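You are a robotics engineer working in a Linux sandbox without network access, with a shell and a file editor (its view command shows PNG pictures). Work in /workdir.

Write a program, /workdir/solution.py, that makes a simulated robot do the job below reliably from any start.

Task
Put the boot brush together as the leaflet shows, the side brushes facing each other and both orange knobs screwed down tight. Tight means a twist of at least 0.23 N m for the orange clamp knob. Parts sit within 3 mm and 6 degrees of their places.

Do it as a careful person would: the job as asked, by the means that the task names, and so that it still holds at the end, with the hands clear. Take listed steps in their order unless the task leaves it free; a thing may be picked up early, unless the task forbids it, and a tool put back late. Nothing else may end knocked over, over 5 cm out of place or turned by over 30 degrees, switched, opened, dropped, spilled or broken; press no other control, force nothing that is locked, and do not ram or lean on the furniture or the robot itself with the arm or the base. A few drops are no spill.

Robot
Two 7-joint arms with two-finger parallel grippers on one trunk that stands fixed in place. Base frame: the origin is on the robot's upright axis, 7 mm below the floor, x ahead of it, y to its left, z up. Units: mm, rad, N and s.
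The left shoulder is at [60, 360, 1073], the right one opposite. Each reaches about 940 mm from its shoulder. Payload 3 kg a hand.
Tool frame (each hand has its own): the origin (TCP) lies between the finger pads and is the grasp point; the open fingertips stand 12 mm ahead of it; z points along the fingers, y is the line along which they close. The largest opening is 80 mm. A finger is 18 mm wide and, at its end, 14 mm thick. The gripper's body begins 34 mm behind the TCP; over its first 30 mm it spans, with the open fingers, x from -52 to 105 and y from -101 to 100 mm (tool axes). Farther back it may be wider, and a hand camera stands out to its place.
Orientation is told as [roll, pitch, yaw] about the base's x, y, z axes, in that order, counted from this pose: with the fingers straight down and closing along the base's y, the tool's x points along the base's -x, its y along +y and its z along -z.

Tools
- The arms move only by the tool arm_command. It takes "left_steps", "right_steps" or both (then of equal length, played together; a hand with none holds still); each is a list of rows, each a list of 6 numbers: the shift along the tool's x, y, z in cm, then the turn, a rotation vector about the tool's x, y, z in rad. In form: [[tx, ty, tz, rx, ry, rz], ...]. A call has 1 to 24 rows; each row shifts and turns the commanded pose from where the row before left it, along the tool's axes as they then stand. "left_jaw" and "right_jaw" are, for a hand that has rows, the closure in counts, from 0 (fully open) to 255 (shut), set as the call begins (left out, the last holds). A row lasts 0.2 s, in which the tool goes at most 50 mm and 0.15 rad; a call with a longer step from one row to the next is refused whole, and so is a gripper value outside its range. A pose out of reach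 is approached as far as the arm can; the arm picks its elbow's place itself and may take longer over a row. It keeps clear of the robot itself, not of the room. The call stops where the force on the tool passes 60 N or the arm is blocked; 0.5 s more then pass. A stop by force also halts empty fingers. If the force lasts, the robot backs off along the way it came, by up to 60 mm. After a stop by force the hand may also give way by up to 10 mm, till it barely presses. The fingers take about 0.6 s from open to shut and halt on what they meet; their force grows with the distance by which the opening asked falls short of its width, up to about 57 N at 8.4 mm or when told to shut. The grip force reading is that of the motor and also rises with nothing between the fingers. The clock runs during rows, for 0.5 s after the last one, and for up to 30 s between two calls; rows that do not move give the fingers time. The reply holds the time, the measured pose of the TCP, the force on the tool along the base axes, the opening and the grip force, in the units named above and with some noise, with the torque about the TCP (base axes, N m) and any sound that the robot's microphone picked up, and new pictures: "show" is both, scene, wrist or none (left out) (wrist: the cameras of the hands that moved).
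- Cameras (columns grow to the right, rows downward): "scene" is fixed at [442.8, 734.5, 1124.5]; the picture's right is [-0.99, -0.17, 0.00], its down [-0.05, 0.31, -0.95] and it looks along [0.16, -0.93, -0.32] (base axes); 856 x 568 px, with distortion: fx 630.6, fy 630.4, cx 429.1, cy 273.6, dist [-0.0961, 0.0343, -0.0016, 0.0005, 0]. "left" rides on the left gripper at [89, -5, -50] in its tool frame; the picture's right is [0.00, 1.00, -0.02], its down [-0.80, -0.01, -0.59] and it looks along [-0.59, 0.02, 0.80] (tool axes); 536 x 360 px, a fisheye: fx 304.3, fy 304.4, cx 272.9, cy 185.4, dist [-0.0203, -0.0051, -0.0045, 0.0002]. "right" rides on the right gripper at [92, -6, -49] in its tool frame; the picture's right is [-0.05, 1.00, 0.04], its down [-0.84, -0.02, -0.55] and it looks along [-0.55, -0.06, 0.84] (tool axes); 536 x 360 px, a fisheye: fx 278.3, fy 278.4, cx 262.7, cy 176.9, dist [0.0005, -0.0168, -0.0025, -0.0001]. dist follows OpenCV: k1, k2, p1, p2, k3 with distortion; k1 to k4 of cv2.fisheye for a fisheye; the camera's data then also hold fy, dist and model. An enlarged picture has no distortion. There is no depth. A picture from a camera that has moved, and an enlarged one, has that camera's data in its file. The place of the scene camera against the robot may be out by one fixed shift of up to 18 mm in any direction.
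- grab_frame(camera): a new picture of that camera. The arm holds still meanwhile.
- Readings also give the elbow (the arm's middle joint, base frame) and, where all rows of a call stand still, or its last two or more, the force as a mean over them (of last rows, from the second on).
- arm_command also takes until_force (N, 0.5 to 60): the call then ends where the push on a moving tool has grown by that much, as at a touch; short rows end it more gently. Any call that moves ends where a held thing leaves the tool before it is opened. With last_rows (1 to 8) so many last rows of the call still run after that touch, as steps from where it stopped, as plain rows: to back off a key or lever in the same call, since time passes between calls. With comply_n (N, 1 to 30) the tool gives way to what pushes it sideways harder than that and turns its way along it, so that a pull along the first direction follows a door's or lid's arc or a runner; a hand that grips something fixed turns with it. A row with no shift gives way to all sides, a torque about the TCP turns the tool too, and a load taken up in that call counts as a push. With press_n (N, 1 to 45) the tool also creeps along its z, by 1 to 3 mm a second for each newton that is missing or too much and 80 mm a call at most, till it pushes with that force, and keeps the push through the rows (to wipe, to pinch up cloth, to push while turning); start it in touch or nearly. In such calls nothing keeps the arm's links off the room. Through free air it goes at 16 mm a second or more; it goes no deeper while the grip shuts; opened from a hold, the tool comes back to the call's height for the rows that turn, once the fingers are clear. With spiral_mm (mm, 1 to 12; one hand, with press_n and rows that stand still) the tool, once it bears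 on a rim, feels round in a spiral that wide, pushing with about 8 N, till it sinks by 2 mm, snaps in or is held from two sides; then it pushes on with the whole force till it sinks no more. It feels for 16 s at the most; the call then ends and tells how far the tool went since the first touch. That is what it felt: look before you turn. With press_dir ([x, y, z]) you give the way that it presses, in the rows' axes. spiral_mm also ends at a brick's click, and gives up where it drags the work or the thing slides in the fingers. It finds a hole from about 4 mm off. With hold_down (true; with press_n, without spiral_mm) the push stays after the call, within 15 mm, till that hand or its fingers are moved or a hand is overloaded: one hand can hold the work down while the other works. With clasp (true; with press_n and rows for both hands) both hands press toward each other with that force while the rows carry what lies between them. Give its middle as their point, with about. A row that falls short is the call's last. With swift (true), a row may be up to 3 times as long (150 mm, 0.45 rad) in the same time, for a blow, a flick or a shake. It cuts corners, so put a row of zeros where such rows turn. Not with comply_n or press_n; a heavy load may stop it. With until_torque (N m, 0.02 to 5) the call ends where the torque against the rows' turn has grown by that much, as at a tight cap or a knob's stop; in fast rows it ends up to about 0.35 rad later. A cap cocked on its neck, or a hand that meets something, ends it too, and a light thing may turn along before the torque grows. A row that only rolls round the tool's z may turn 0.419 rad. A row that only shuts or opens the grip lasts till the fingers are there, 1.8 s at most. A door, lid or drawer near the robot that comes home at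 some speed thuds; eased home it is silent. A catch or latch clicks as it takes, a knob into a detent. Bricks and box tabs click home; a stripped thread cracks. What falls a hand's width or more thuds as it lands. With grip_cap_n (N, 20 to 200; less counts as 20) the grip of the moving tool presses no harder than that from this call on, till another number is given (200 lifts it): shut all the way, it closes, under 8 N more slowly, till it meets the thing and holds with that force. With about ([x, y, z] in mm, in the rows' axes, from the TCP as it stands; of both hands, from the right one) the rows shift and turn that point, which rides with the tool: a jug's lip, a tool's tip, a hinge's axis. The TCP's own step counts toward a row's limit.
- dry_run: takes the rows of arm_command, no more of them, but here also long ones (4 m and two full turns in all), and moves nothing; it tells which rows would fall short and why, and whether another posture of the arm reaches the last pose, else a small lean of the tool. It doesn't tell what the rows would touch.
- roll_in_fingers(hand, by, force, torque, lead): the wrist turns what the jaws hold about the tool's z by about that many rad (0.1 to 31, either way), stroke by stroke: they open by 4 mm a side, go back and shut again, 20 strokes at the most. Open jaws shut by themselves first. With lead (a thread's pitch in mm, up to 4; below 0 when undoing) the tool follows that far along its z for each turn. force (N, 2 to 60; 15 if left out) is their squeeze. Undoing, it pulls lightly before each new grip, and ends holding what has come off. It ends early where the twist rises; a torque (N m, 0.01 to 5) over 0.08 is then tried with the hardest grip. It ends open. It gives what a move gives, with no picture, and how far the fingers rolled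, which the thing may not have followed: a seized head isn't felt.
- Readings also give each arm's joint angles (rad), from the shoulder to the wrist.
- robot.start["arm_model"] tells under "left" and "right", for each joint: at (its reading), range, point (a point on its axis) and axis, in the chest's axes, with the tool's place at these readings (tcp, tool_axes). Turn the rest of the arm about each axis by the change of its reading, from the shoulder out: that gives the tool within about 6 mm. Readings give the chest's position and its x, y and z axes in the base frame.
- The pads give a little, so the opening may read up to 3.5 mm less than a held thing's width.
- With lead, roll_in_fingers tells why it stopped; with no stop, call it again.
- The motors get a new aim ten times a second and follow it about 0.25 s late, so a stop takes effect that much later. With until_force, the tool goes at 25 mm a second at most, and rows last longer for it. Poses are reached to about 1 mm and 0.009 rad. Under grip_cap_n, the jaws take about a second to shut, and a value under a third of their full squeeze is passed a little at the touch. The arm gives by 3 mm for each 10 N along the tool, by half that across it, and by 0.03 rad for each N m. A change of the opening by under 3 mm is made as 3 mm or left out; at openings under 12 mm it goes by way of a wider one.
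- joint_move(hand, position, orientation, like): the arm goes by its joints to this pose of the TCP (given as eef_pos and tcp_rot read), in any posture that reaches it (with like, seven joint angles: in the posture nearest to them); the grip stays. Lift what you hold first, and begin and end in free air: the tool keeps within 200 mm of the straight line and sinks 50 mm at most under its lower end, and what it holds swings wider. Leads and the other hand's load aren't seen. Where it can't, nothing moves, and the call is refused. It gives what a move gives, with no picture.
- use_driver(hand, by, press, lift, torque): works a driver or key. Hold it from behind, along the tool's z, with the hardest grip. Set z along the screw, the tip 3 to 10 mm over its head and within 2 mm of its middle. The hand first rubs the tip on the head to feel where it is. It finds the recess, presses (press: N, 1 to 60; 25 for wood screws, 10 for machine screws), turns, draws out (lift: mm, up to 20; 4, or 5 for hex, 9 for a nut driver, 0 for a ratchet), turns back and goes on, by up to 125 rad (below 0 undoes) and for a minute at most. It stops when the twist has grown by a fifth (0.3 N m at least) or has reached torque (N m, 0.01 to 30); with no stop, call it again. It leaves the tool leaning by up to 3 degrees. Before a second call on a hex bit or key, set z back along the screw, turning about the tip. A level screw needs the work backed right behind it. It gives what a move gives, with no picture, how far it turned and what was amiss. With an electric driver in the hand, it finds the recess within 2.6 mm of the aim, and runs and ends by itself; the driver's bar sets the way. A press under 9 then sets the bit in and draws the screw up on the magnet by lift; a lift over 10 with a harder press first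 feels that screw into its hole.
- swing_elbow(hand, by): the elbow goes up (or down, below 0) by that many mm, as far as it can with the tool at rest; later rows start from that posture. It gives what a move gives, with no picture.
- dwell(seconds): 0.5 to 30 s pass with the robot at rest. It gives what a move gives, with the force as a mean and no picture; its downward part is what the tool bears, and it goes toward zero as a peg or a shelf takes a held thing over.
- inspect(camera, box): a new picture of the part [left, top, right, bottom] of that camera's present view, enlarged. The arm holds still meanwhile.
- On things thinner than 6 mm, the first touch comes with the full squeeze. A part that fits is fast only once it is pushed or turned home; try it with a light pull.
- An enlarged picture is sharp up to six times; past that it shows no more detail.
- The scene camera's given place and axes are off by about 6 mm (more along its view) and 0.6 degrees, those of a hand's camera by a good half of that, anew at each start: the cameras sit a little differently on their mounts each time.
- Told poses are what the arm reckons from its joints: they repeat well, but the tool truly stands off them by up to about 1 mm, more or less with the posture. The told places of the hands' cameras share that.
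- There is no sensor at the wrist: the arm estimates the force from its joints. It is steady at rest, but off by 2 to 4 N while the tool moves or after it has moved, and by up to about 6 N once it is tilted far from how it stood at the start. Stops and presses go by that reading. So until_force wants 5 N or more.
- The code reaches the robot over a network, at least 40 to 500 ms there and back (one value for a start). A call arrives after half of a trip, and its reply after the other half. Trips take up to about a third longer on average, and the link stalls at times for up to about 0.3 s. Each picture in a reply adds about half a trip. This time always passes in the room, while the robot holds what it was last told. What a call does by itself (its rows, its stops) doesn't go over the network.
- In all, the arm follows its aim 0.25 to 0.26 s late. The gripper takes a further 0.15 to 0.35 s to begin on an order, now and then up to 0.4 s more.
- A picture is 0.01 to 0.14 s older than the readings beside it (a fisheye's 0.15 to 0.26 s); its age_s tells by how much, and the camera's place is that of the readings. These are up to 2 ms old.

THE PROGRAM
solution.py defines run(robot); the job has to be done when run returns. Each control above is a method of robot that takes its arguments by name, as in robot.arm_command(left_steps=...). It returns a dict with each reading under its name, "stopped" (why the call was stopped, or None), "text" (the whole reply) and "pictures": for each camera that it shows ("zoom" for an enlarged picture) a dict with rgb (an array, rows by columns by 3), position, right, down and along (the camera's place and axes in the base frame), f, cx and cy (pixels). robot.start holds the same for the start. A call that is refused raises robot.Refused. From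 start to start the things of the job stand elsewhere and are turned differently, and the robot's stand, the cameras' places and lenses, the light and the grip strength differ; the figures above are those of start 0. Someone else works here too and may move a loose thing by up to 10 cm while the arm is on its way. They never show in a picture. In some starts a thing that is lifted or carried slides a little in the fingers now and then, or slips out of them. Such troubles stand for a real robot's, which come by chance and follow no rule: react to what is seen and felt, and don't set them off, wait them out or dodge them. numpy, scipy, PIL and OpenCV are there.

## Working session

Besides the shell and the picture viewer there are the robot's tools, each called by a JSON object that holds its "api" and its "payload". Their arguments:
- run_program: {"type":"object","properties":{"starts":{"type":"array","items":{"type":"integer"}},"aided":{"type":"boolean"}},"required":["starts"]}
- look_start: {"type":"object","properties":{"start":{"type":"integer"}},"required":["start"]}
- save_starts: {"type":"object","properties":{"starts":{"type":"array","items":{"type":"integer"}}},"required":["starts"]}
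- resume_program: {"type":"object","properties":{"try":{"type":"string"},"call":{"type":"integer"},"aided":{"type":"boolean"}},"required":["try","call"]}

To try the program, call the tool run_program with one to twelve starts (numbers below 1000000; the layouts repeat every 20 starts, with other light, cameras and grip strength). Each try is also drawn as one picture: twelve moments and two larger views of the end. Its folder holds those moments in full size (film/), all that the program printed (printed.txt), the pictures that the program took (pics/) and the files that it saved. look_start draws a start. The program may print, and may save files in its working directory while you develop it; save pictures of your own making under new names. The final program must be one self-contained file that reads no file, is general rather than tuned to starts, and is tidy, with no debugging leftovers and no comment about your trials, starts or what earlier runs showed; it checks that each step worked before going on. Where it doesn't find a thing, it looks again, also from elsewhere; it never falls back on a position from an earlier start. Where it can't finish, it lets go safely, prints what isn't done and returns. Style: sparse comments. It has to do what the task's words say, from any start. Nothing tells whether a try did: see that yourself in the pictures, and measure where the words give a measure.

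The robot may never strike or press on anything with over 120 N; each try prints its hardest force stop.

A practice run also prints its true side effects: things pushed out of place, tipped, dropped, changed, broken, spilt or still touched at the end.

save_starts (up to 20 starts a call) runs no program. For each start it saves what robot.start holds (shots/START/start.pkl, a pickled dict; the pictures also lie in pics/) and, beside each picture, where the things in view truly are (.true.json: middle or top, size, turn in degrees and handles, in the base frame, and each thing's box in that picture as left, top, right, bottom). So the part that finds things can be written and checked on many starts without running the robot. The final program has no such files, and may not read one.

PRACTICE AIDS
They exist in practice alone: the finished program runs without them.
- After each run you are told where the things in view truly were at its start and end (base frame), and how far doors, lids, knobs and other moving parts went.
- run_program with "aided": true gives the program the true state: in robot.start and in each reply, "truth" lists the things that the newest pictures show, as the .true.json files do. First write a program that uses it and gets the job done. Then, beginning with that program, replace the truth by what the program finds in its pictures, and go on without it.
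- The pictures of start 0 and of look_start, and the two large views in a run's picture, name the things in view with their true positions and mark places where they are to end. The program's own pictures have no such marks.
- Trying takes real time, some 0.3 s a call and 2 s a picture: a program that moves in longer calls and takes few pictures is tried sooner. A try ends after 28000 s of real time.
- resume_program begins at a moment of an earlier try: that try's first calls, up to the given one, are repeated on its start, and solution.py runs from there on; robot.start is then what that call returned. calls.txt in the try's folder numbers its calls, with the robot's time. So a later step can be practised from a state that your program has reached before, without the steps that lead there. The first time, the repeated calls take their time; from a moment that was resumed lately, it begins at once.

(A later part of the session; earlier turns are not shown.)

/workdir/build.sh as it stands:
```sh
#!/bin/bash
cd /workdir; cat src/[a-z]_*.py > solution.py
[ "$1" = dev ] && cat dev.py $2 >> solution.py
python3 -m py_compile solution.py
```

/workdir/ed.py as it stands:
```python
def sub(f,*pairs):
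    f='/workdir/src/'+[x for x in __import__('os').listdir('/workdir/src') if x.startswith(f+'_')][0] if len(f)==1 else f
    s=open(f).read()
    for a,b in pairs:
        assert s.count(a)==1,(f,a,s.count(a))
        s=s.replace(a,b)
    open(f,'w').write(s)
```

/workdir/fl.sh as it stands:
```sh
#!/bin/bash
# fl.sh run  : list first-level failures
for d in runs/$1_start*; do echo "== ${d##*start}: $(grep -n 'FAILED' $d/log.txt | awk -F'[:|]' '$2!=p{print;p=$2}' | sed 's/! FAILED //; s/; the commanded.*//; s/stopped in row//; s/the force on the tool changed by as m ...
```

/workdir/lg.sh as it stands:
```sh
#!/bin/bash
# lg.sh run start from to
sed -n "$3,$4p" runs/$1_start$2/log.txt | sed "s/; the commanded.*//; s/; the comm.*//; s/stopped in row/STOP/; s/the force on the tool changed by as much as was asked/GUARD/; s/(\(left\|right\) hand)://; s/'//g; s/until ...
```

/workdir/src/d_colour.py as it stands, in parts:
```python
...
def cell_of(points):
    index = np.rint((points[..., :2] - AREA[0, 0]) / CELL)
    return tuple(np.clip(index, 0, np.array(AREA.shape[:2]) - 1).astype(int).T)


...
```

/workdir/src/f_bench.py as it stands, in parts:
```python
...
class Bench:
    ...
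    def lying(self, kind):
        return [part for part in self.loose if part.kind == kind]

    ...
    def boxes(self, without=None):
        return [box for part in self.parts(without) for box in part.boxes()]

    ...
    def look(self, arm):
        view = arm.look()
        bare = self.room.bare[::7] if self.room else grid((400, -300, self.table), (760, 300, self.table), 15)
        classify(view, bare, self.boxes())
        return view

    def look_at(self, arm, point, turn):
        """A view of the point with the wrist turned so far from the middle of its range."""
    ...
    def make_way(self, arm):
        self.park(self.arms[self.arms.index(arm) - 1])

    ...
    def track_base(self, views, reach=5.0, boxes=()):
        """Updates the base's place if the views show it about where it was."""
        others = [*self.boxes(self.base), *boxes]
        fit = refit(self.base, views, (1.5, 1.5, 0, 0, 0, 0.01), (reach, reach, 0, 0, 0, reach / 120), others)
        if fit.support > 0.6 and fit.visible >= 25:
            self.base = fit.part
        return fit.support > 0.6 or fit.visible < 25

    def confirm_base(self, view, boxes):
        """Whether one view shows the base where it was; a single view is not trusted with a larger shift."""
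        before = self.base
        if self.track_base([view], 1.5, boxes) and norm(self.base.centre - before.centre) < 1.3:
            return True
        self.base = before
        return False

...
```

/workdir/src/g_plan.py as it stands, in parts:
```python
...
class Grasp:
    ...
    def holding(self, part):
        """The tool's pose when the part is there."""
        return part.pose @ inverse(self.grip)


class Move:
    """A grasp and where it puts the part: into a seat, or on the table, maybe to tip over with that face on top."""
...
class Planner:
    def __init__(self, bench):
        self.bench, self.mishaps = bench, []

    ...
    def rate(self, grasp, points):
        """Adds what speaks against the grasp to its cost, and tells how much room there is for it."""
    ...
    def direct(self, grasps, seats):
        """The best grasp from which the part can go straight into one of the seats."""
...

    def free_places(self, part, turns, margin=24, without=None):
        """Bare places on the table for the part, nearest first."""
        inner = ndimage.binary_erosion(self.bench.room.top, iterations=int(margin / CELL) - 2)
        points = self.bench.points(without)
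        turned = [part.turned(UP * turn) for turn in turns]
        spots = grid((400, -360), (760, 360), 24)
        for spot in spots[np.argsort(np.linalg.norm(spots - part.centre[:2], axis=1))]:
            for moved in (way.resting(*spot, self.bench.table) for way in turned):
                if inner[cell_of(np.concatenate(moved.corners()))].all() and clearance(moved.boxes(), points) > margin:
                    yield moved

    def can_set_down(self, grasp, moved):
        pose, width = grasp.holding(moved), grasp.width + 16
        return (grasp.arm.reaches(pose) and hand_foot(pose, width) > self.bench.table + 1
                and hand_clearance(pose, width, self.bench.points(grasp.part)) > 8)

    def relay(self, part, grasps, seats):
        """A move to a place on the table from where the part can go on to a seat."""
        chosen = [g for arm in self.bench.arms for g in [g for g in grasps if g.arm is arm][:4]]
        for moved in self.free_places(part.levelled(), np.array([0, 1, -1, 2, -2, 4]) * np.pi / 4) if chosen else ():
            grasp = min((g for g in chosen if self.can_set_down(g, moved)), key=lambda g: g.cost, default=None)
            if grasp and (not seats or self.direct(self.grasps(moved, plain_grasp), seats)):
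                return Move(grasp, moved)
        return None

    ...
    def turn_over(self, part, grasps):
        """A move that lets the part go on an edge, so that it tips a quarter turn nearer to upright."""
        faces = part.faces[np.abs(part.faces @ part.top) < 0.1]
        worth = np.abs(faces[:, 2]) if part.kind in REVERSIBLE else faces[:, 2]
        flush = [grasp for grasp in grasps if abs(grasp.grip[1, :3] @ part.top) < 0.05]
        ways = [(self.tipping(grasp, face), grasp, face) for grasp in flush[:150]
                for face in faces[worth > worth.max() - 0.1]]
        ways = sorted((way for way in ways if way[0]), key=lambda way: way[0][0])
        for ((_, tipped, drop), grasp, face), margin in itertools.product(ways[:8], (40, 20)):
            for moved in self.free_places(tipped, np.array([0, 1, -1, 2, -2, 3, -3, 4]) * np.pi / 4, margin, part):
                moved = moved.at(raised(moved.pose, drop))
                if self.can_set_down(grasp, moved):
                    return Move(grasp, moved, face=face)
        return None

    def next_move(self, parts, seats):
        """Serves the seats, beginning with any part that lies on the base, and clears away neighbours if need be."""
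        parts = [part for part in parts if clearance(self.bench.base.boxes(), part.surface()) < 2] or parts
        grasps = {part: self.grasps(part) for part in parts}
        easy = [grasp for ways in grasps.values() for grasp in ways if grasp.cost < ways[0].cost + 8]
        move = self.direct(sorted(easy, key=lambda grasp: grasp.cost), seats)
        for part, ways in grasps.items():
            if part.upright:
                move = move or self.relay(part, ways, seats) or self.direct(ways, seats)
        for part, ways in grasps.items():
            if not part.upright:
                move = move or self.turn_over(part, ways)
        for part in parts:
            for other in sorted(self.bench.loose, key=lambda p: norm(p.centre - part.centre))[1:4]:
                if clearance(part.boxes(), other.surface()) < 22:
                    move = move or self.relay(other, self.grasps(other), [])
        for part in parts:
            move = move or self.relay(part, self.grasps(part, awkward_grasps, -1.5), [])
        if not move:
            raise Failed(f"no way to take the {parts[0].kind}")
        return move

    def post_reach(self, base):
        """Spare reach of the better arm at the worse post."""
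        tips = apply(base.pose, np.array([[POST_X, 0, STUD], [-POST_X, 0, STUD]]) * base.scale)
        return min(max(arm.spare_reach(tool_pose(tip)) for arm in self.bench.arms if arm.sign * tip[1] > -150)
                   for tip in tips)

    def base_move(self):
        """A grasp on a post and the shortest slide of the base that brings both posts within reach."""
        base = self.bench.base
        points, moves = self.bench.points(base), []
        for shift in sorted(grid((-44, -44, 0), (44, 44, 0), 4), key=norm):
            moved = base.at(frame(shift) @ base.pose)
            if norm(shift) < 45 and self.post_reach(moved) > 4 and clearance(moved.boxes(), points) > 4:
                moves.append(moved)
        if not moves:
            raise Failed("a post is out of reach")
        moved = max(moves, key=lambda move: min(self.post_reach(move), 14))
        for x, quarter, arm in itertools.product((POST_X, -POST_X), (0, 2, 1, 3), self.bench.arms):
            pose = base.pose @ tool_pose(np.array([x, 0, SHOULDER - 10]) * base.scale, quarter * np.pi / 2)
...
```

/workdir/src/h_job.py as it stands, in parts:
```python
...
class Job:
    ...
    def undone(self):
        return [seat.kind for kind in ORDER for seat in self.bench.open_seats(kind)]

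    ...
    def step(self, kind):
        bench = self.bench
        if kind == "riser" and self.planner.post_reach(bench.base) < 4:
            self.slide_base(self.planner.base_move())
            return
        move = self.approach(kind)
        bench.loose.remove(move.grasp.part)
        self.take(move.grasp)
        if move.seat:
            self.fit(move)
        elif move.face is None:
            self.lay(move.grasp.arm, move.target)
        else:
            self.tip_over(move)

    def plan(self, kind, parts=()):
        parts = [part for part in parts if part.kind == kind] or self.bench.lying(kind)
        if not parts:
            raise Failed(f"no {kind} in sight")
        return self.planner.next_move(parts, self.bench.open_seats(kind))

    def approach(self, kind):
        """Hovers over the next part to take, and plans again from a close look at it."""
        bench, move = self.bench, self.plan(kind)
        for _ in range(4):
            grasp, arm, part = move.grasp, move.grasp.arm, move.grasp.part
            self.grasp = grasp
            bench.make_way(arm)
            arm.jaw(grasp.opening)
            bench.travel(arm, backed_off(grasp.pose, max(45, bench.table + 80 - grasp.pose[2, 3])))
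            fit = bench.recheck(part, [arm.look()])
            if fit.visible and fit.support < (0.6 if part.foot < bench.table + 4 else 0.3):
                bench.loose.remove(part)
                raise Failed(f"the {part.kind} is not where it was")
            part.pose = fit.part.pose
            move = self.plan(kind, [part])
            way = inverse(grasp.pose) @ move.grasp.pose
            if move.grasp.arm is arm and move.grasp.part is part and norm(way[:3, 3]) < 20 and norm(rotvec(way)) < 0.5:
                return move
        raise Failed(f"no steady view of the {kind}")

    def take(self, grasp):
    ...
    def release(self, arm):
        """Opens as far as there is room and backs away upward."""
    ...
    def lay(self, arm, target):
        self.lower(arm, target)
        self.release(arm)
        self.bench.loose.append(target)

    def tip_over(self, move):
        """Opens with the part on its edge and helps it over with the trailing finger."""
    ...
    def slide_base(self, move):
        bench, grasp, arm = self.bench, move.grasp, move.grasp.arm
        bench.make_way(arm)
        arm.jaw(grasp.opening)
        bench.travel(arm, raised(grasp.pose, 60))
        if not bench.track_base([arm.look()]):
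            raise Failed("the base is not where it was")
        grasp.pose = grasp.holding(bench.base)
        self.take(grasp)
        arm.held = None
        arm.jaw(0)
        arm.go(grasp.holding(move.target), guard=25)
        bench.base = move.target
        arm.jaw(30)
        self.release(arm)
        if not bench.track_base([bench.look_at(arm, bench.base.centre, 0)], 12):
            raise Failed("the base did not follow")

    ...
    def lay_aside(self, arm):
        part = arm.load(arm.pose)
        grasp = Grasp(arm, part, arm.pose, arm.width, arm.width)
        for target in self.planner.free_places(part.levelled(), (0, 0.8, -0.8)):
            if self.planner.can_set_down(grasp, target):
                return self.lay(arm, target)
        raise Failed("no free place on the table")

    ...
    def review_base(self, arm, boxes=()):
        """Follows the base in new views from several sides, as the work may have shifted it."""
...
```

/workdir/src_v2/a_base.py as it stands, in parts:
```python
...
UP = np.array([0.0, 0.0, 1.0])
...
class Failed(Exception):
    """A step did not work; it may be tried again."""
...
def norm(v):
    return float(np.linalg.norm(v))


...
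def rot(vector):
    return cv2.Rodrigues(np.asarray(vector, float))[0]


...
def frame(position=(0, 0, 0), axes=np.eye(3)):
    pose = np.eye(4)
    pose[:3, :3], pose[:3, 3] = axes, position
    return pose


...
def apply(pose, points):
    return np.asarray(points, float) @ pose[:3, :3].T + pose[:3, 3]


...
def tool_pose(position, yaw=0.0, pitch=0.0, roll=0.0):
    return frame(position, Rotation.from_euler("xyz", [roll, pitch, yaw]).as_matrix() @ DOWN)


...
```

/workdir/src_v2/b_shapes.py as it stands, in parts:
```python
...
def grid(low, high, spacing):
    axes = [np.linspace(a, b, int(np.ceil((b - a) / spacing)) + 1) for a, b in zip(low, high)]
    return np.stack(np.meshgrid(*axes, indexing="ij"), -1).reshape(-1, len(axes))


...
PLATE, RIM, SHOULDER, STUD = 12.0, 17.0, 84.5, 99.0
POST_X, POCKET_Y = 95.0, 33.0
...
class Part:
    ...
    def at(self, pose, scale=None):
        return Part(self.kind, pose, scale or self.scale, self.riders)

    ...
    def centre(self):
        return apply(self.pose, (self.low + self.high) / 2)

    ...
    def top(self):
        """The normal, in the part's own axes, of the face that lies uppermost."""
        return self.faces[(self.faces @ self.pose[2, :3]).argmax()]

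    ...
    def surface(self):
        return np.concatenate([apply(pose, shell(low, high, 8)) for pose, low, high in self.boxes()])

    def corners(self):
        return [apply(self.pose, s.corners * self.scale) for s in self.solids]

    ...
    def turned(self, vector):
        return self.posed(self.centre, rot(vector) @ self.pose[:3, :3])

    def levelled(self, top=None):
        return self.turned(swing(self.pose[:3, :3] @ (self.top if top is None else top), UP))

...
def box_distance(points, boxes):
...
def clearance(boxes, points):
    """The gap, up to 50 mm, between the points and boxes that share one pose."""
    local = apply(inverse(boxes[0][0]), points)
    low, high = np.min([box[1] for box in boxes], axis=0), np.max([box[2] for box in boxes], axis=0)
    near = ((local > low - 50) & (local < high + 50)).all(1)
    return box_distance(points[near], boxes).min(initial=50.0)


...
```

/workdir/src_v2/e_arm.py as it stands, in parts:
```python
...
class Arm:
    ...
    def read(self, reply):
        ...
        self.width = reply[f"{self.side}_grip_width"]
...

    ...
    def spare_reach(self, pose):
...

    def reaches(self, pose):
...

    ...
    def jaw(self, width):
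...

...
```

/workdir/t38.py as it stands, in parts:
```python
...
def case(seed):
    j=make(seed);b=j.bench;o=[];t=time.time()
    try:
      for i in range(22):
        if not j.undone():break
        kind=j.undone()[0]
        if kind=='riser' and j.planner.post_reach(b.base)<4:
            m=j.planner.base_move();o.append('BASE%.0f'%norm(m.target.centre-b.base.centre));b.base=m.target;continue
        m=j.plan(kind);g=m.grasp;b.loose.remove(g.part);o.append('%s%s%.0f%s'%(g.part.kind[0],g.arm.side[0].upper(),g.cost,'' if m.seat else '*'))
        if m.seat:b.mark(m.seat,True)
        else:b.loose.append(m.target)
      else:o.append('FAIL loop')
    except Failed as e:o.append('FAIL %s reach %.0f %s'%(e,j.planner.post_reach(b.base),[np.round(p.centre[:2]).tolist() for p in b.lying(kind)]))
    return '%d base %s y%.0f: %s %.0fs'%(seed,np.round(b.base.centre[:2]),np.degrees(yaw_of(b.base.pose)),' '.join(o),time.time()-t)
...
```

```bash
cd /workdir && python3 - <<'EOF'
from ed import sub
s=open('src/g_plan.py').read()
a=s.index('    def next_move(self')
new='''    def next_move(self, parts, seats):
        """Serves the seats, beginning with any part that lies on the base."""
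        parts = [part for part in parts if clearance(self.bench.base.boxes(), part.surface()) < 2] or parts
        grasps = {part: self.grasps(part) for part in parts}
        easy = [grasp for part, ways in grasps.items() for grasp in ways
                if grasp.cost < ways[0].cost + 8 or part is self.last_laid]
        move = self.direct(sorted(easy, key=lambda grasp: grasp.cost), seats)
        for part, ways in grasps.items():
            if part.upright:
                move = move or self.relay(part, ways, seats) or self.direct(ways, seats)
        for part, ways in grasps.items():
            if not part.upright:
                move = move or self.turn_over(part, ways)
        for part in parts:
            move = move or self.make_room(part)
        if not move:
            raise Failed(f"no way to take the {parts[0].kind}")
        return move

    def make_room(self, part):
        """Moves a neighbour away from the part, or else the part itself into the open, or else the base."""
        move = None
        for other in sorted(self.bench.loose, key=lambda other: norm(other.centre - part.centre))[1:4]:
            if clearance(part.boxes(), other.surface()) < 22:
                move = move or self.relay(other, self.grasps(other))
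        move = move or self.relay(part, self.grasps(part, awkward_grasps, -1.5))
        if move or part.foot > self.bench.table + 4:
            return move
        return self.base_move(lambda base: min(box_distance(part.centre[None], base.boxes())[0], 110))

    def post_reach(self, base):
        """Spare reach of the better arm at the worse post, up to what is ample."""
        tips = apply(base.pose, np.array([[POST_X, 0, STUD], [-POST_X, 0, STUD]]) * base.scale)
        return min(14, *(max(arm.spare_reach(tool_pose(tip)) for arm in self.bench.arms if arm.sign * tip[1] > -150)
                         for tip in tips))

    def base_grasps(self):
        """Grasps on the bare posts and on the side brushes that are fitted."""
        base, grasps = self.bench.base, []
        for seat in (seat for seat in self.bench.seats if seat.kind == "side brush"):
            if seat.filled:
                width, holds = 56, itertools.product([(13, 38, 22), (13, -38, 22)], (1, 3))
            else:
                width, holds = 13, itertools.product([(0, 0, 19.5)], range(4))
            for (point, quarter), arm in itertools.product(holds, self.bench.arms):
                pose = seat.parts(base)[0].pose @ tool_pose(np.array(point) * base.scale, quarter * np.pi / 2)
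                grasps.append(Grasp(arm, base, pose, width * base.scale, width + 7))
        points = self.bench.points(base)
        return sorted((g for g in grasps if g.arm.reaches(g.pose) and self.rate(g, points) > 1), key=lambda g: g.cost)

    def base_move(self, worth):
        """A short slide of the base to a place of more worth, or first a move that clears its way."""
        bench, base, slides = self.bench, self.bench.base, []
        for shift in grid((-96, -96, 0), (96, 96, 0), 8):
            halfway, moved = (base.at(frame(shift * share) @ base.pose) for share in (0.5, 1))
            if (worth(moved) > worth(base) + 5 and self.post_reach(moved) > 8
                    and bench.room.top[cell_of(moved.corners()[0])].all()
                    and clearance(moved.boxes(), bench.room.obstacles) > 12):
                blocking = [part for part in bench.loose
                            if min(clearance(way.boxes(), part.surface()) for way in (halfway, moved)) < 4]
                slides.append((worth(moved) - 0.3 * norm(shift) - 15 * len(blocking), moved, blocking))
        grasps = self.base_grasps()
        for _, moved, blocking in sorted(slides, key=lambda slide: -slide[0])[:40]:
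            move = next((Move(grasp, moved) for grasp in grasps if self.can_set_down(grasp, moved)), None)
            if move and blocking:
                move = self.relay(blocking[0], self.grasps(blocking[0]), clear_of=[moved])
            if move:
                return move
        return None


'''
open('src/g_plan.py','w').write(s[:a]+new)
sub('g',('self.bench, self.mishaps = bench, []','self.bench, self.mishaps, self.last_laid = bench, [], None'),
('''    def free_places(self, part, turns, margin=24, without=None):
        """Bare places on the table for the part, nearest first."""
''','''    def free_places(self, part, turns, points, margin=24):
        """Places on the table for the part that are clear of the points, nearest first."""
'''),
('''        points = self.bench.points(without)
        turned''','''        turned'''),
('''    def relay(self, part, grasps, seats):''','''    def relay(self, part, grasps, seats=(), clear_of=()):'''),
('''        for moved in self.free_places(part.levelled(), np.array([0, 1, -1, 2, -2, 4]) * np.pi / 4) if chosen else ():
''','''        points = np.concatenate([self.bench.points(), *(thing.surface() for thing in clear_of)])
        for moved in self.free_places(part.levelled(), (0, 1, -1, 2, -2, 4), points) if chosen else ():
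'''),
('def free_places(self, part, turns, points, margin=24):','def free_places(self, part, eighth_turns, points, margin=24):'),
('turned = [part.turned(UP * turn) for turn in turns]','turned = [part.turned(UP * turn * np.pi / 4) for turn in eighth_turns]'),
('self.free_places(tipped, np.array([0, 1, -1, 2, -2, 3, -3, 4]) * np.pi / 4, margin, part)','self.free_places(tipped, (0, 1, -1, 2, -2, 3, -3, 4), self.bench.points(part), margin)'))
sub('h',('self.planner.free_places(part.levelled(), (0, 0.8, -0.8))','self.planner.free_places(part.levelled(), (0, 1, -1), self.bench.points())'),
('''        bench = self.bench
        if kind == "riser" and self.planner.post_reach(bench.base) < 4:
            self.slide_base(self.planner.base_move())
            return
        move = self.approach(kind)
        bench.loose.remove(move.grasp.part)
''','''        move = self.approach(kind)
        if move.target.kind == "base":
            self.slide_base(move)
            return
        self.bench.loose.remove(move.grasp.part)
'''),
('''        parts = [part for part in parts if part.kind == kind] or self.bench.lying(kind)
''','''        if kind != "tread brush" and self.planner.post_reach(self.bench.base) < (4 if kind == "riser" else 1):
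            move = self.planner.base_move(self.planner.post_reach)
            if not move:
                raise Failed("a post is out of reach")
            return move
        parts = [part for part in parts if part.kind == kind] or self.bench.lying(kind)
'''),
('''            self.grasp = grasp
            bench.make_way(arm)
''','''            if part is bench.base:
                return move
            self.grasp = grasp
            bench.make_way(arm)
'''),
('''        self.bench.loose.append(target)
''','''        self.bench.loose.append(target)
        self.planner.last_laid = target
'''),
('''        arm.jaw(30)
        self.release(arm)''','''        arm.jaw(grasp.opening)
        self.release(arm)'''))
sub('/workdir/t38.py',('''        if kind=='riser' and j.planner.post_reach(b.base)<4:
            m=j.planner.base_move();o.append('BASE%.0f'%norm(m.target.centre-b.base.centre));b.base=m.target;continue
        m=j.plan(kind);g''','''        m=j.plan(kind)
        if m.target.kind=='base':
            o.append('BASE%.0f'%norm(m.target.centre-b.base.centre));b.base=m.target;continue
        g'''),('else:b.loose.append(m.target)','else:b.loose.append(m.target);j.planner.last_laid=m.target'))
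EOF
time OMP_NUM_THREADS=1 python3 t38.py 15 33 35 36 86 95 0 20 40 60
```

```text
15 base [ 722. -138.] y-136: tR0 tL34* tR10 BASE64 rR-1 rL24* rR8 sR6 sR4 kR-1 kR0 4s
33 base [688.  16.] y-156: tR3 tR7 rL2 rL4 sL1 sL3 kL1 kR2* kL20 4s
35 base [ 704. -118.] y78: tR0 tR8 rR-0 rR3 sR13 sR2 kR4 BASE61 kR10* kR0 4s
36 base [611.  -8.] y60: tL7 tL4 rL1 rL1 sR2 sR2 kR9 BASE54 kR14* kR13 6s
86 base [ 693. -121.] y115: tR-0 tR4 rR2 rR2 sL2 sL8* sR7 kR5* kR1 BASE58 kR21* kL3 7s
95 base [698. -81.] y-178: tR5 tL9 BASE74 rR0 rL17* rR7 sR1 sR19 kR0 kR5 4s
0 base [686.  45.] y-41: tL1 tL10* tL10 rR3 rR3 sR1 sR4 kL1 kR4 3s
20 base [699.  10.] y34: tR2 tR2 rL-1 rL9 sL1 sR4 kR2 kL12* kL7 2s
40 base [688.  33.] y-37: tR4 tL43* tL4 rR1 rR3 sR2 sR5 kL1 kR1 2s
60 base [677. -41.] y10: tL2 tR4 BASE25 rR1 rL9* rR5 sR2 sL6 kR-0 kL7* kR14 10s
10 0 6
real	0m28.462s
user	0m47.147s
sys	0m0.147s
```

```bash
cd /workdir && python3 - <<'EOF'
from ed import sub
sub('h',('''        if kind != "tread brush" and self.planner.post_reach(self.bench.base) < (4 if kind == "riser" else 1):
            move = self.planner.base_move(self.planner.post_reach)
            if not move:
                raise Failed("a post is out of reach")
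            return move
''',''),
('''            if part is bench.base:
                return move
            self.grasp = grasp
''','''            self.grasp = grasp
            if part is bench.base:
                return move
'''),
('''        if not bench.track_base([arm.look()]):
            raise Failed("the base is not where it was")
        grasp.pose = grasp.holding(bench.base)
        self.take(grasp)''','''        if not bench.confirm_base(arm.look()):
            raise Failed("the base is not where it was")
        self.take(grasp)'''),
('''        if not bench.track_base([bench.look_at(arm, bench.base.centre, 0)], 12):
            raise Failed("the base did not follow")
''','''        self.review_base(arm)
'''))
sub('f',('def confirm_base(self, view, boxes):','def confirm_base(self, view, boxes=()):'))
sub('g',('''        move = self.direct(sorted(easy, key=lambda grasp: grasp.cost), seats)
''','''        too_far = parts[0].kind != "tread brush" and self.post_reach(self.bench.base) < 4
        move = self.base_move(self.post_reach) if too_far else None
        move = move or self.direct(sorted(easy, key=lambda grasp: grasp.cost), seats)
'''))
EOF
cat > e16.py <<'EOF'

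MOST_SETBACKS = 6
_step = Job.step
_done = set()
def _st(self, kind):
    n = len(self.undone())
    if n in (3, 2, 1) and n not in _done:
        _done.add(n)
        way = rot(UP * 2.1 * n) @ [-1, 0, 0]; c = self.bench.base.centre
        m = self.planner.base_move(lambda b: min(45, (b.centre - c) @ way))
        _S['log']('TESTSLIDE', m and (m.target.kind, np.round(m.target.centre - c)))
        if m and m.target.kind == 'base': return self.slide_base(m)
    _step(self, kind)
Job.step = _st
EOF
./build.sh dev e16.py; OMP_NUM_THREADS=1 python3 t38.py 15 35
```

```text
15 base [ 722. -138.] y-136: tR0 tL34* tR10 BASE64 rR-1 rL24* rR8 sR6 sR4 kR-1 kR0 4s
35 base [ 704. -118.] y78: tR0 tR8 rR-0 rR3 sR13 sR2 kR4 BASE61 kR10* kR0 4s
2 0 2
```

{"api": "run_program", "payload": {"starts": [340,335,327], "aided": true}}

```text
start 340: the program ran to its end; ended at 786 s after 434 calls; force stops 0; side effects: none; picture: runs/045_start340/film.png
truly, at the start (base frame, mm): boot brush base middle [710.0, 14.0, 794.0], turned -10.0 degrees; flat tread brush middle [418.0, -134.0, 766.0], turned 88.0 degrees; black riser middle [612.0, -140.0, 768.0], turned -179.0 degrees; dark side brush middle [492.0, 99.0, 762.0], turned 97.0 degrees; flat tread brush middle [483.0, -203.0, 766.0], turned 76.0 degrees; black riser middle [747.0, -145.0, 768.0], turned -32.0 degrees; dark side brush middle [692.0, -247.0, 762.0], turned -1.0 degrees; orange clamp knob middle [497.0, 247.0, 755.0], turned -51.0 degrees; orange clamp knob middle [481.0, -33.0, 755.0], turned -58.0 degrees; silver stud middle [587.0, 364.0, 769.0], turned -84.0 degrees; red heel stud middle [582.0, 409.0, 772.0], turned -84.0 degrees; long stud block middle [580.0, 431.0, 756.0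], turned -84.0 degrees; silver stud middle [578.0, 453.0, 769.0], turned -84.0 degrees
truly, at the end (base frame, mm): boot brush base middle [690.0, -17.0, 794.0], turned -14.0 degrees; flat tread brush middle [698.0, 13.0, 778.0], turned 166.0 degrees; black riser middle [602.0, 5.0, 779.0], turned -17.0 degrees; dark side brush middle [766.0, -36.0, 815.0], turned 166.0 degrees; flat tread brush middle [682.0, -47.0, 778.0], turned 166.0 degrees; black riser middle [778.0, -39.0, 779.0], turned -14.0 degrees; dark side brush middle [614.0, 2.0, 815.0], turned -15.0 degrees; orange clamp knob middle [603.0, 5.0, 838.0], turned -85.0 degrees; orange clamp knob middle [778.0, -39.0, 838.0], turned 48.0 degrees; red heel stud middle [582.0, 409.0, 772.0], turned -84.0 degrees; silver stud middle [587.0, 364.0, 769.0], turned -84.0 degrees; long stud block middle [580.0, 431.0, 756.0], turned -84.0 degrees
0

start 335: the program ran to its end; ended at 1089 s after 598 calls; force stops 0; side effects: none; picture: runs/045_start335/film.png
truly, at the start (base frame, mm): boot brush base middle [768.0, -138.0, 791.0], turned 100.0 degrees; flat tread brush middle [570.0, 12.0, 762.0], turned -87.0 degrees; black riser middle [861.0, 49.0, 764.0], turned 0.0 degrees; dark side brush middle [721.0, 60.0, 758.0], turned -147.0 degrees; flat tread brush middle [565.0, -190.0, 762.0], turned 2.0 degrees; black riser middle [487.0, -309.0, 764.0], turned -96.0 degrees; dark side brush middle [761.0, -355.0, 758.0], turned 150.0 degrees; orange clamp knob middle [623.0, 131.0, 751.0], turned 147.0 degrees; orange clamp knob middle [502.0, -386.0, 751.0], turned -163.0 degrees; silver stud middle [588.0, 205.0, 765.0], turned -129.0 degrees; red heel stud middle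 [616.0, 239.0, 767.0], turned -129.0 degrees; silver stud middle [645.0, 274.0, 765.0], turned -129.0 degrees; long stud block middle [630.0, 257.0, 751.0], turned -129.0 degrees; silver stud middle [673.0, 309.0, 765.0], turned -129.0 degrees
truly, at the end (base frame, mm): boot brush base middle [745.0, -149.0, 791.0], turned 88.0 degrees; flat tread brush middle [778.0, -151.0, 774.0], turned 88.0 degrees; black riser middle [743.0, -244.0, 775.0], turned 87.0 degrees; dark side brush middle [743.0, -230.0, 812.0], turned 87.0 degrees; flat tread brush middle [713.0, -148.0, 774.0], turned -92.0 degrees; black riser middle [748.0, -55.0, 775.0], turned -92.0 degrees; dark side brush middle [747.0, -68.0, 812.0], turned -92.0 degrees; orange clamp knob middle [748.0, -56.0, 837.0], turned -64.0 degrees; orange clamp knob middle [742.0, -243.0, 837.0], turned -67.0 degrees; silver stud middle [645.0, 274.0, 765.0], turned -129.0 degrees; silver stud middle [673.0, 309.0, 765.0], turned -129.0 degrees; red heel stud middle [616.0, 239.0, 767.0], turned -129.0 degrees; short stud block middle [674.0, 497.0, 751.0], turned -86.0 degrees; long stud block middle [630.0, 257.0, 751.0], turned -129.0 degrees; silver stud middle [588.0, 205.0, 765.0], turned -129.0 degrees
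4 the tread brush is not where it was; the tread brush slipped out of the fingers; ose now lies on the row's line, as far along as the tool got

start 327: the program ran to its end; ended at 935 s after 504 calls; force stops 0; side effects: none; picture: runs/045_start327/film.png
truly, at the start (base frame, mm): boot brush base middle [676.0, -72.0, 789.0], turned 81.0 degrees; flat tread brush middle [496.0, 64.0, 762.0], turned -94.0 degrees; black riser middle [419.0, 0.0, 763.0], turned 25.0 degrees; dark side brush middle [520.0, -230.0, 758.0], turned -176.0 degrees; flat tread brush middle [657.0, 178.0, 762.0], turned 88.0 degrees; black riser middle [462.0, -104.0, 763.0], turned -64.0 degrees; dark side brush middle [428.0, -271.0, 758.0], turned 153.0 degrees; orange clamp knob middle [544.0, 193.0, 751.0], turned -165.0 degrees; orange clamp knob middle [646.0, -224.0, 751.0], turned 167.0 degrees; silver stud middle [509.0, 243.0, 765.0], turned -51.0 degrees; red heel stud middle [480.0, 278.0, 768.0], turned -51.0 degrees; silver stud middle [452.0, 312.0, 765.0], turned -51.0 degrees; long stud block middle [466.0, 295.0, 752.0], turned -51.0 degrees; silver stud middle [424.0, 347.0, 765.0], turned -51.0 degrees
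truly, at the end (base frame, mm): boot brush base middle [663.0, -81.0, 789.0], turned 74.0 degrees; flat tread brush middle [693.0, -89.0, 773.0], turned -106.0 degrees; black riser middle [640.0, -166.0, 774.0], turned 75.0 degrees; dark side brush middle [643.0, -155.0, 809.0], turned 70.0 degrees; flat tread brush middle [633.0, -73.0, 773.0], turned 74.0 degrees; black riser middle [687.0, 5.0, 774.0], turned -106.0 degrees; dark side brush middle [684.0, -7.0, 809.0], turned -106.0 degrees; orange clamp knob middle [639.0, -166.0, 832.0], turned -61.0 degrees; orange clamp knob middle [687.0, 4.0, 832.0], turned -141.0 degrees; silver stud middle [424.0, 347.0, 765.0], turned -51.0 degrees; silver stud middle [452.0, 312.0, 765.0], turned -51.0 degrees; red heel stud middle [480.0, 278.0, 768.0], turned -51.0 degrees; long stud block middle [466.0, 295.0, 752.0], turned -51.0 degrees; silver stud middle [509.0, 243.0, 765.0], turned -51.0 degrees; short stud block middle [445.0, 595.0, 765.0], turned -107.0 degrees
2 ose now lies on the row's line, as far along as the tool got
```

```bash
cd /workdir && ./fl.sh 045; for s in 327 335; do n=$(grep -n "FAILED slide_base" runs/045_start$s/log.txt | head -1 | cut -d: -f1); ./lg.sh 045 $s $((n-8)) $((n+1)) 200; done; grep -h TESTSLIDE runs/045_start*/log.txt; grep -h "until_force': 25" runs/045_start*/log.txt | cut -c1-170
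```

```text
== 327: 392:206|390 slide_base  1 (right hand): GUARD;570:344|642 slide_base  2 (right hand): GUARD;
== 335: 97:45|89 approach the tread brush is not where it was;158:82|166 line_up the tread brush slipped out of the fingers;544:304|572 slide_base  1 (right hand): GUARD;744:464|844 slide_base  1 (right hand): GUARD;
== 340: 
199|379 > take 
200|380 cmd r 1 {right_jaw: 15} [590.1 -135.7 874.7] [-0.002 0.0 -0.368] F [0.4 -0.4 -0.3] Tz -0.15 w 75.0 
201|381 cmd r 2 {force: 12} [590.1 -135.7 874.7] [-0.002 0.0 -0.368] F [0.4 -0.4 -0.3] Tz -0.16 w 75.0 
202|384 cmd r 3 {force: 10} [590.2 -135.1 815.0] [-0.002 0.0 -0.368] F [0.1 -0.1 -0.8] Tz -0.14 w 75.0 
203|386 cmd r 1 {right_jaw: 255} [590.2 -135.1 815.1] [-0.002 0.0 -0.368] F [0.0 -0.1 -0.7] Tz -0.14 w 52.0 
204|388 cmd r 1 {right_jaw: 98} [590.2 -135.1 815.1] [-0.002 0.0 -0.368] F [0.1 -0.1 -0.8] Tz -0.14 w 52.0 
205|389 cmd r 1 {right_jaw: 255} [590.2 -135.1 815.1] [-0.002 0.0 -0.368] F [0.1 -0.2 -0.8] Tz -0.13 w 52.0 
206|390 cmd r 3 {force: 25} [591.9 -132.4 815.7] [-0.002 0.002 -0.365] F [3.0 3.8 -1.0] Tz 0.0 w 52.0 STOP 1 GUARD
206|390 ! FAILED slide_base STOP 1 GUARD
206|390 ! FAILED step STOP 1 GUARD
297|562 > take 
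298|563 cmd r 1 {right_jaw: 15} [774.2 -229.9 877.6] [0.0 0.0 3.089] F [0.7 0.5 0.1] Tz 0.04 w 75.3 
299|564 cmd r 2 {force: 12} [774.2 -229.9 877.6] [0.0 0.0 3.089] F [0.6 0.4 0.1] Tz 0.03 w 75.3 
300|567 cmd r 3 {force: 10} [773.2 -229.7 817.6] [0.0 0.0 3.089] F [0.2 1.0 0.5] Tz 0.03 w 75.3 
301|569 cmd r 1 {right_jaw: 255} [773.7 -229.4 818.0] [0.0 0.0 3.089] F [0.4 0.5 -1.0] Tz -0.02 w 55.4 
302|570 cmd r 1 {right_jaw: 87} [773.7 -229.4 818.0] [0.0 0.0 3.089] F [0.5 0.5 -1.1] Tz -0.01 w 55.4 
303|571 cmd r 1 {right_jaw: 255} [773.7 -229.4 818.0] [0.0 0.001 3.089] F [0.5 0.5 -1.0] Tz -0.02 w 55.4 
304|572 cmd r 3 {force: 25} [774.5 -228.5 817.9] [0.003 0.0 3.093] F [-1.0 -1.5 0.1] Tz -0.11 w 55.4 STOP 1 GUARD
304|572 ! FAILED slide_base STOP 1 GUARD
304|572 ! FAILED step STOP 1 GUARD
154|301 TESTSLIDE ('base', array([-48.,   0.,   0.]))
195|371 TESTSLIDE ('base', array([24., 40.,  0.]))
332|620 TESTSLIDE ('base', array([ 56., -24.,   0.]))
251|482 TESTSLIDE ('base', array([-48.,   0.,   0.]))
293|554 TESTSLIDE ('base', array([ 8., 48.,  0.]))
453|827 TESTSLIDE ('base', array([ 24., -40.,   0.]))
173|322 TESTSLIDE ('base', array([-48.,   0.,   0.]))
214|391 TESTSLIDE ('base', array([24., 40.,  0.]))
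318|578 TESTSLIDE ('base', array([ 24., -40.,   0.]))
165|319    cmd r 3 {'until_force': 25} [618.4, -160.2, 812.2] [-0.002, 0.0, 1.391] F [13.3, 1.6, -0.6] Tz -0.9 w 15.0  
206|390    cmd r 3 {'until_force': 25} [591.9, -132.4, 815.7] [-0.002, 0.002, -0.365] F [3.0, 3.8, -1.0] Tz 0.0 w 52.0 stopped in row 1 (right hand): the force on the too
344|642    cmd r 3 {'until_force': 25} [677.2, -167.1, 814.6] [-0.002, 0.002, -0.354] F [5.8, -5.2, -0.9] Tz -0.16 w 51.6 stopped in row 2 (right hand): the force on the 
262|500    cmd r 3 {'until_force': 25} [737.4, -239.1, 815.2] [0.003, 0.003, 1.707] F [12.3, -13.2, 0.4] Tz -0.76 w 15.9  
304|572    cmd r 3 {'until_force': 25} [774.5, -228.5, 817.9] [0.003, 0.0, 3.093] F [-1.0, -1.5, 0.1] Tz -0.11 w 55.4 stopped in row 1 (right hand): the force on the tool
464|844    cmd r 3 {'until_force': 25} [702.9, -228.9, 817.5] [0.002, -0.002, 3.1] F [9.8, -3.7, -1.0] Tz 0.06 w 55.4 stopped in row 1 (right hand): the force on the tool
97|186    cmd l 2 {'until_force': 25} [590.6, 6.3, 816.9] [-0.002, 0.0, -0.157] F [1.9, 3.5, 1.8] Tz 0.49 w 13.2  
184|343    cmd r 3 {'until_force': 25} [552.2, -31.7, 820.9] [0.002, -0.004, 1.407] F [5.0, 0.5, 0.7] Tz -0.04 w 53.3  
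225|410    cmd r 3 {'until_force': 25} [577.3, 8.7, 820.2] [-0.005, -0.002, 1.414] F [-1.5, -3.6, 0.9] Tz -0.37 w 53.3  
329|597    cmd l 3 {'until_force': 25} [618.6, 36.2, 819.8] [0.002, 0.002, -1.824] F [-0.1, 3.9, 0.6] Tz 0.11 w 53.3  
```

```bash
cd /workdir && cat build.sh && cat e16.py && wc -l src/* && grep -n "def slide_base" -A60 src/h_job.py
```

```text
#!/bin/bash
cd /workdir; cat src/[a-z]_*.py > solution.py
[ "$1" = dev ] && cat dev.py $2 >> solution.py
python3 -m py_compile solution.py

MOST_SETBACKS = 6
_step = Job.step
_done = set()
def _st(self, kind):
    n = len(self.undone())
    if n in (3, 2, 1) and n not in _done:
        _done.add(n)
        way = rot(UP * 2.1 * n) @ [-1, 0, 0]; c = self.bench.base.centre
        m = self.planner.base_move(lambda b: min(45, (b.centre - c) @ way))
        _S['log']('TESTSLIDE', m and (m.target.kind, np.round(m.target.centre - c)))
        if m and m.target.kind == 'base': return self.slide_base(m)
    _step(self, kind)
Job.step = _st
  108 src/a_base.py
  191 src/b_shapes.py
  237 src/c_vision.py
  258 src/d_colour.py
  120 src/e_arm.py
  309 src/f_bench.py
  235 src/g_plan.py
  362 src/h_job.py
 1820 total
207:    def slide_base(self, move):
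208-        bench, grasp, arm = self.bench, move.grasp, move.grasp.arm
209-        bench.make_way(arm)
210-        arm.jaw(grasp.opening)
211-        bench.travel(arm, raised(grasp.pose, 60))
212-        if not bench.confirm_base(arm.look()):
213-            raise Failed("the base is not where it was")
214-        self.take(grasp)
215-        arm.held = None
216-        arm.jaw(0)
217-        arm.go(grasp.holding(move.target), guard=25)
218-        bench.base = move.target
219-        arm.jaw(grasp.opening)
220-        self.release(arm)
221-        self.review_base(arm)
222-
223-    def let_go(self):
224-        """Frees the hands, laying down what they hold."""
225-        for arm in self.bench.arms:
226-            if arm.held:
227-                arm.grip()
228-            if arm.held and arm.width > 8:
229-                try:
230-                    self.lay_aside(arm)
231-                except self.setbacks as setback:
232-                    print(f"Letting go where it is: {setback}")
233-            if arm.held or arm.pose[2, 3] < self.bench.table + 150:
234-                self.release(arm)
235-
236-    def lay_aside(self, arm):
237-        part = arm.load(arm.pose)
238-        grasp = Grasp(arm, part, arm.pose, arm.width, arm.width)
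239-        for target in self.planner.free_places(part.levelled(), (0, 1, -1), self.bench.points()):
240-            if self.planner.can_set_down(grasp, target):
241-                return self.lay(arm, target)
242-        raise Failed("no free place on the table")
243-
244-    def check_hold(self, arm, view):
245-        """Measures how the part sits in the fingers."""
246-        part = arm.load(view.tool)
247-        fit = refit(part, [view], (6, 1, 10, 0, 0, 0), (10, 1, 10, 0, 0.25, 0), axes=view.tool[:3, :3])
248-        if fit.visible and fit.support < 0.35:
249-            raise Failed(f"the {part.kind} has shifted in the fingers")
250-        arm.held = part.at(inverse(view.tool) @ fit.part.pose)
251-        return fit.part
252-
253-    def line_up(self, arm, seat, target, reviewed):
254-        """Holds the part just over its seat, going by views that show both."""
255-        bench = self.bench
256-        foot = bench.table + ENTRY[seat.kind] * target.scale + 18
257-
258-        def hover():
259-            return at_height(seat.nearest(bench.base, target.pose).pose, foot) @ inverse(arm.held.pose)
260-
261-        bench.travel(arm, hover())
262-        for _ in range(4):
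263-            view = arm.look()
264-            load = self.check_hold(arm, view).boxes(2)
265-            if not reviewed and not bench.confirm_base(view, load):
266-                self.review_base(arm)
267-                return self.line_up(arm, seat, target, reviewed=True)
```

```bash
cd /workdir && cat src/e_arm.py
```

```text
# ---------------------------------------------------------------- arms

STILL = [0.0] * 6
ROW_UNITS = np.array([10, 10, 10, 1, 1, 1])
ARM_GIVE = 0.63
WRIST_RANGE = 2.55


def rows_through(poses):
    return [(step_of(inverse(a) @ b) / ROW_UNITS).tolist() for a, b in zip(poses, poses[1:])]


class Arm:
    def __init__(self, robot, side):
        self.robot, self.side = robot, side
        self.sign = 1 if side == "left" else -1
        self.shoulder = np.array([60.0, 360.0 * self.sign, 1073.0])
        self.camera_error = np.eye(4)
        self.held, self.held_width = None, 0.0
        self.read(robot.start)
        self.aim, self.trust = self.pose, 1
        self.mount = inverse(self.pose) @ self.look().told

    def read(self, reply):
        self.pose = tool_pose(reply[f"{self.side}_eef_pos"], *reply[f"{self.side}_tcp_rot"][::-1])
        self.width = reply[f"{self.side}_grip_width"]
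        self.force = np.array(reply[f"{self.side}_ft_force"])
        self.twist = -np.array(reply[f"{self.side}_ft_torque"]) @ self.pose[:3, 2]

    def look(self):
        return View(self.robot.grab_frame(camera=self.side)["pictures"][self.side], self)

    def heading(self, point):
        return np.arctan2(point[1] - self.shoulder[1], point[0] - self.shoulder[0])

    def easy_yaw(self, point):
        return self.heading(point) - self.sign * np.pi / 4

    def wrist_turn(self, pose):
        """How far the last joint stands from the middle of its range."""
        return wrap(lean_and_yaw(pose)[1] - self.easy_yaw(pose[:3, 3]))

    def spare_reach(self, pose):
        x, y, z = apply(inverse(pose), self.shoulder)
        return 710 - np.hypot(np.hypot(x, y) - WRIST_OUT, z + WRIST_BACK)

    def reaches(self, pose):
        return (0 < self.spare_reach(pose) < 500 and self.sign * pose[1, 3] > -170
                and abs(self.wrist_turn(pose)) < WRIST_RANGE - lean_of(pose))

    def drawn_in(self, pose, margin):
        """The pose, shifted toward the shoulder if it leaves less spare reach than that."""
        inward = unit((self.shoulder - pose[:3, 3]) * [1, 1, 0])
        return frame(inward * max(0, margin - self.spare_reach(pose))) @ pose

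    def path(self, start, goal, step):
        """Poses along a straight line, turning the way that the wrist allows."""
        a, b = (np.r_[p[:3, 3], lean_and_yaw(p)[0], self.easy_yaw(p[:3, 3]) + self.wrist_turn(p)]
                for p in (start, goal))
        count = int(max(norm((b - a)[:3]) / step, norm((b - a)[3:]) / 0.12)) + 2
        return [frame(c[:3], rot(c[3:6]) @ rot(UP * c[6]) @ DOWN) for c in np.linspace(a, b, count)]

    def command(self, rows, **options):
        reply = self.robot.arm_command(**{f"{self.side}_steps": rows}, **options)
        self.read(reply)
        for row in rows:
            self.aim = self.aim @ nudge(row * ROW_UNITS)
        if reply["stopped"]:
            self.aim, self.trust = self.pose, 1
        elif "press_n" in options:
            self.aim, self.trust = at_height(self.aim, self.pose[2, 3] - ARM_GIVE * self.force[2]), 1
        return reply["stopped"]

    def move(self, goal, step=40.0, guard=None):
        """Goes straight to the goal; tells why it stopped short, if it did."""
        rows = rows_through(self.path(self.aim, goal, step)) + [STILL]
        for first in range(0, len(rows), 24):
            stopped = self.command(rows[first:first + 24], **({"until_force": guard} if guard else {}))
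            if self.held and self.width < self.held_width - 2:
                raise Failed(f"the {self.held.kind} slipped out of the fingers")
            if stopped:
                return stopped
            error = step_of(inverse(self.aim) @ self.pose)
            if norm(error[:3]) > 7 + ARM_GIVE * (guard or 0) or norm(error[3:]) > 0.06:
                self.aim, self.trust = self.pose, 1
                raise Failed(f"the {self.side} arm fell short of its goal")
        # The commanded pose is never reported, so it is averaged from the measured ones.
        self.trust = min(self.trust + 1, 4)
        self.aim = self.aim @ nudge(error / self.trust)
        return None

    def go(self, goal, step=40.0, guard=None):
        stopped = self.move(goal, step, guard)
        if stopped:
            raise Failed(stopped)

    def press(self, force, spiral=0):
        """Presses straight down, maybe feeling round for an opening; gives the height reached."""
        options = {"spiral_mm": spiral} if spiral else {}
        self.command([STILL] * 5, press_n=force, press_dir=(-self.aim[2, :3]).tolist(), **options)
        return self.pose[2, 3]

    def jaw(self, width):
        self.command([STILL], **{f"{self.side}_jaw": int(np.clip(255 * (1 - width / 80), 0, 255))})

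    def grip(self):
        """Shuts hard to line the part up, then slackens, since a hard grip may shoot a slipping part away."""
        self.jaw(0)
        self.held_width = self.width
        self.jaw(self.width - 3)

    def ease(self):
        """Takes off the push that a press leaves behind."""
        self.press(1)

    def load(self, pose):
        """The held part with the tool at that pose."""
        return self.held.at(pose @ self.held.pose)
```

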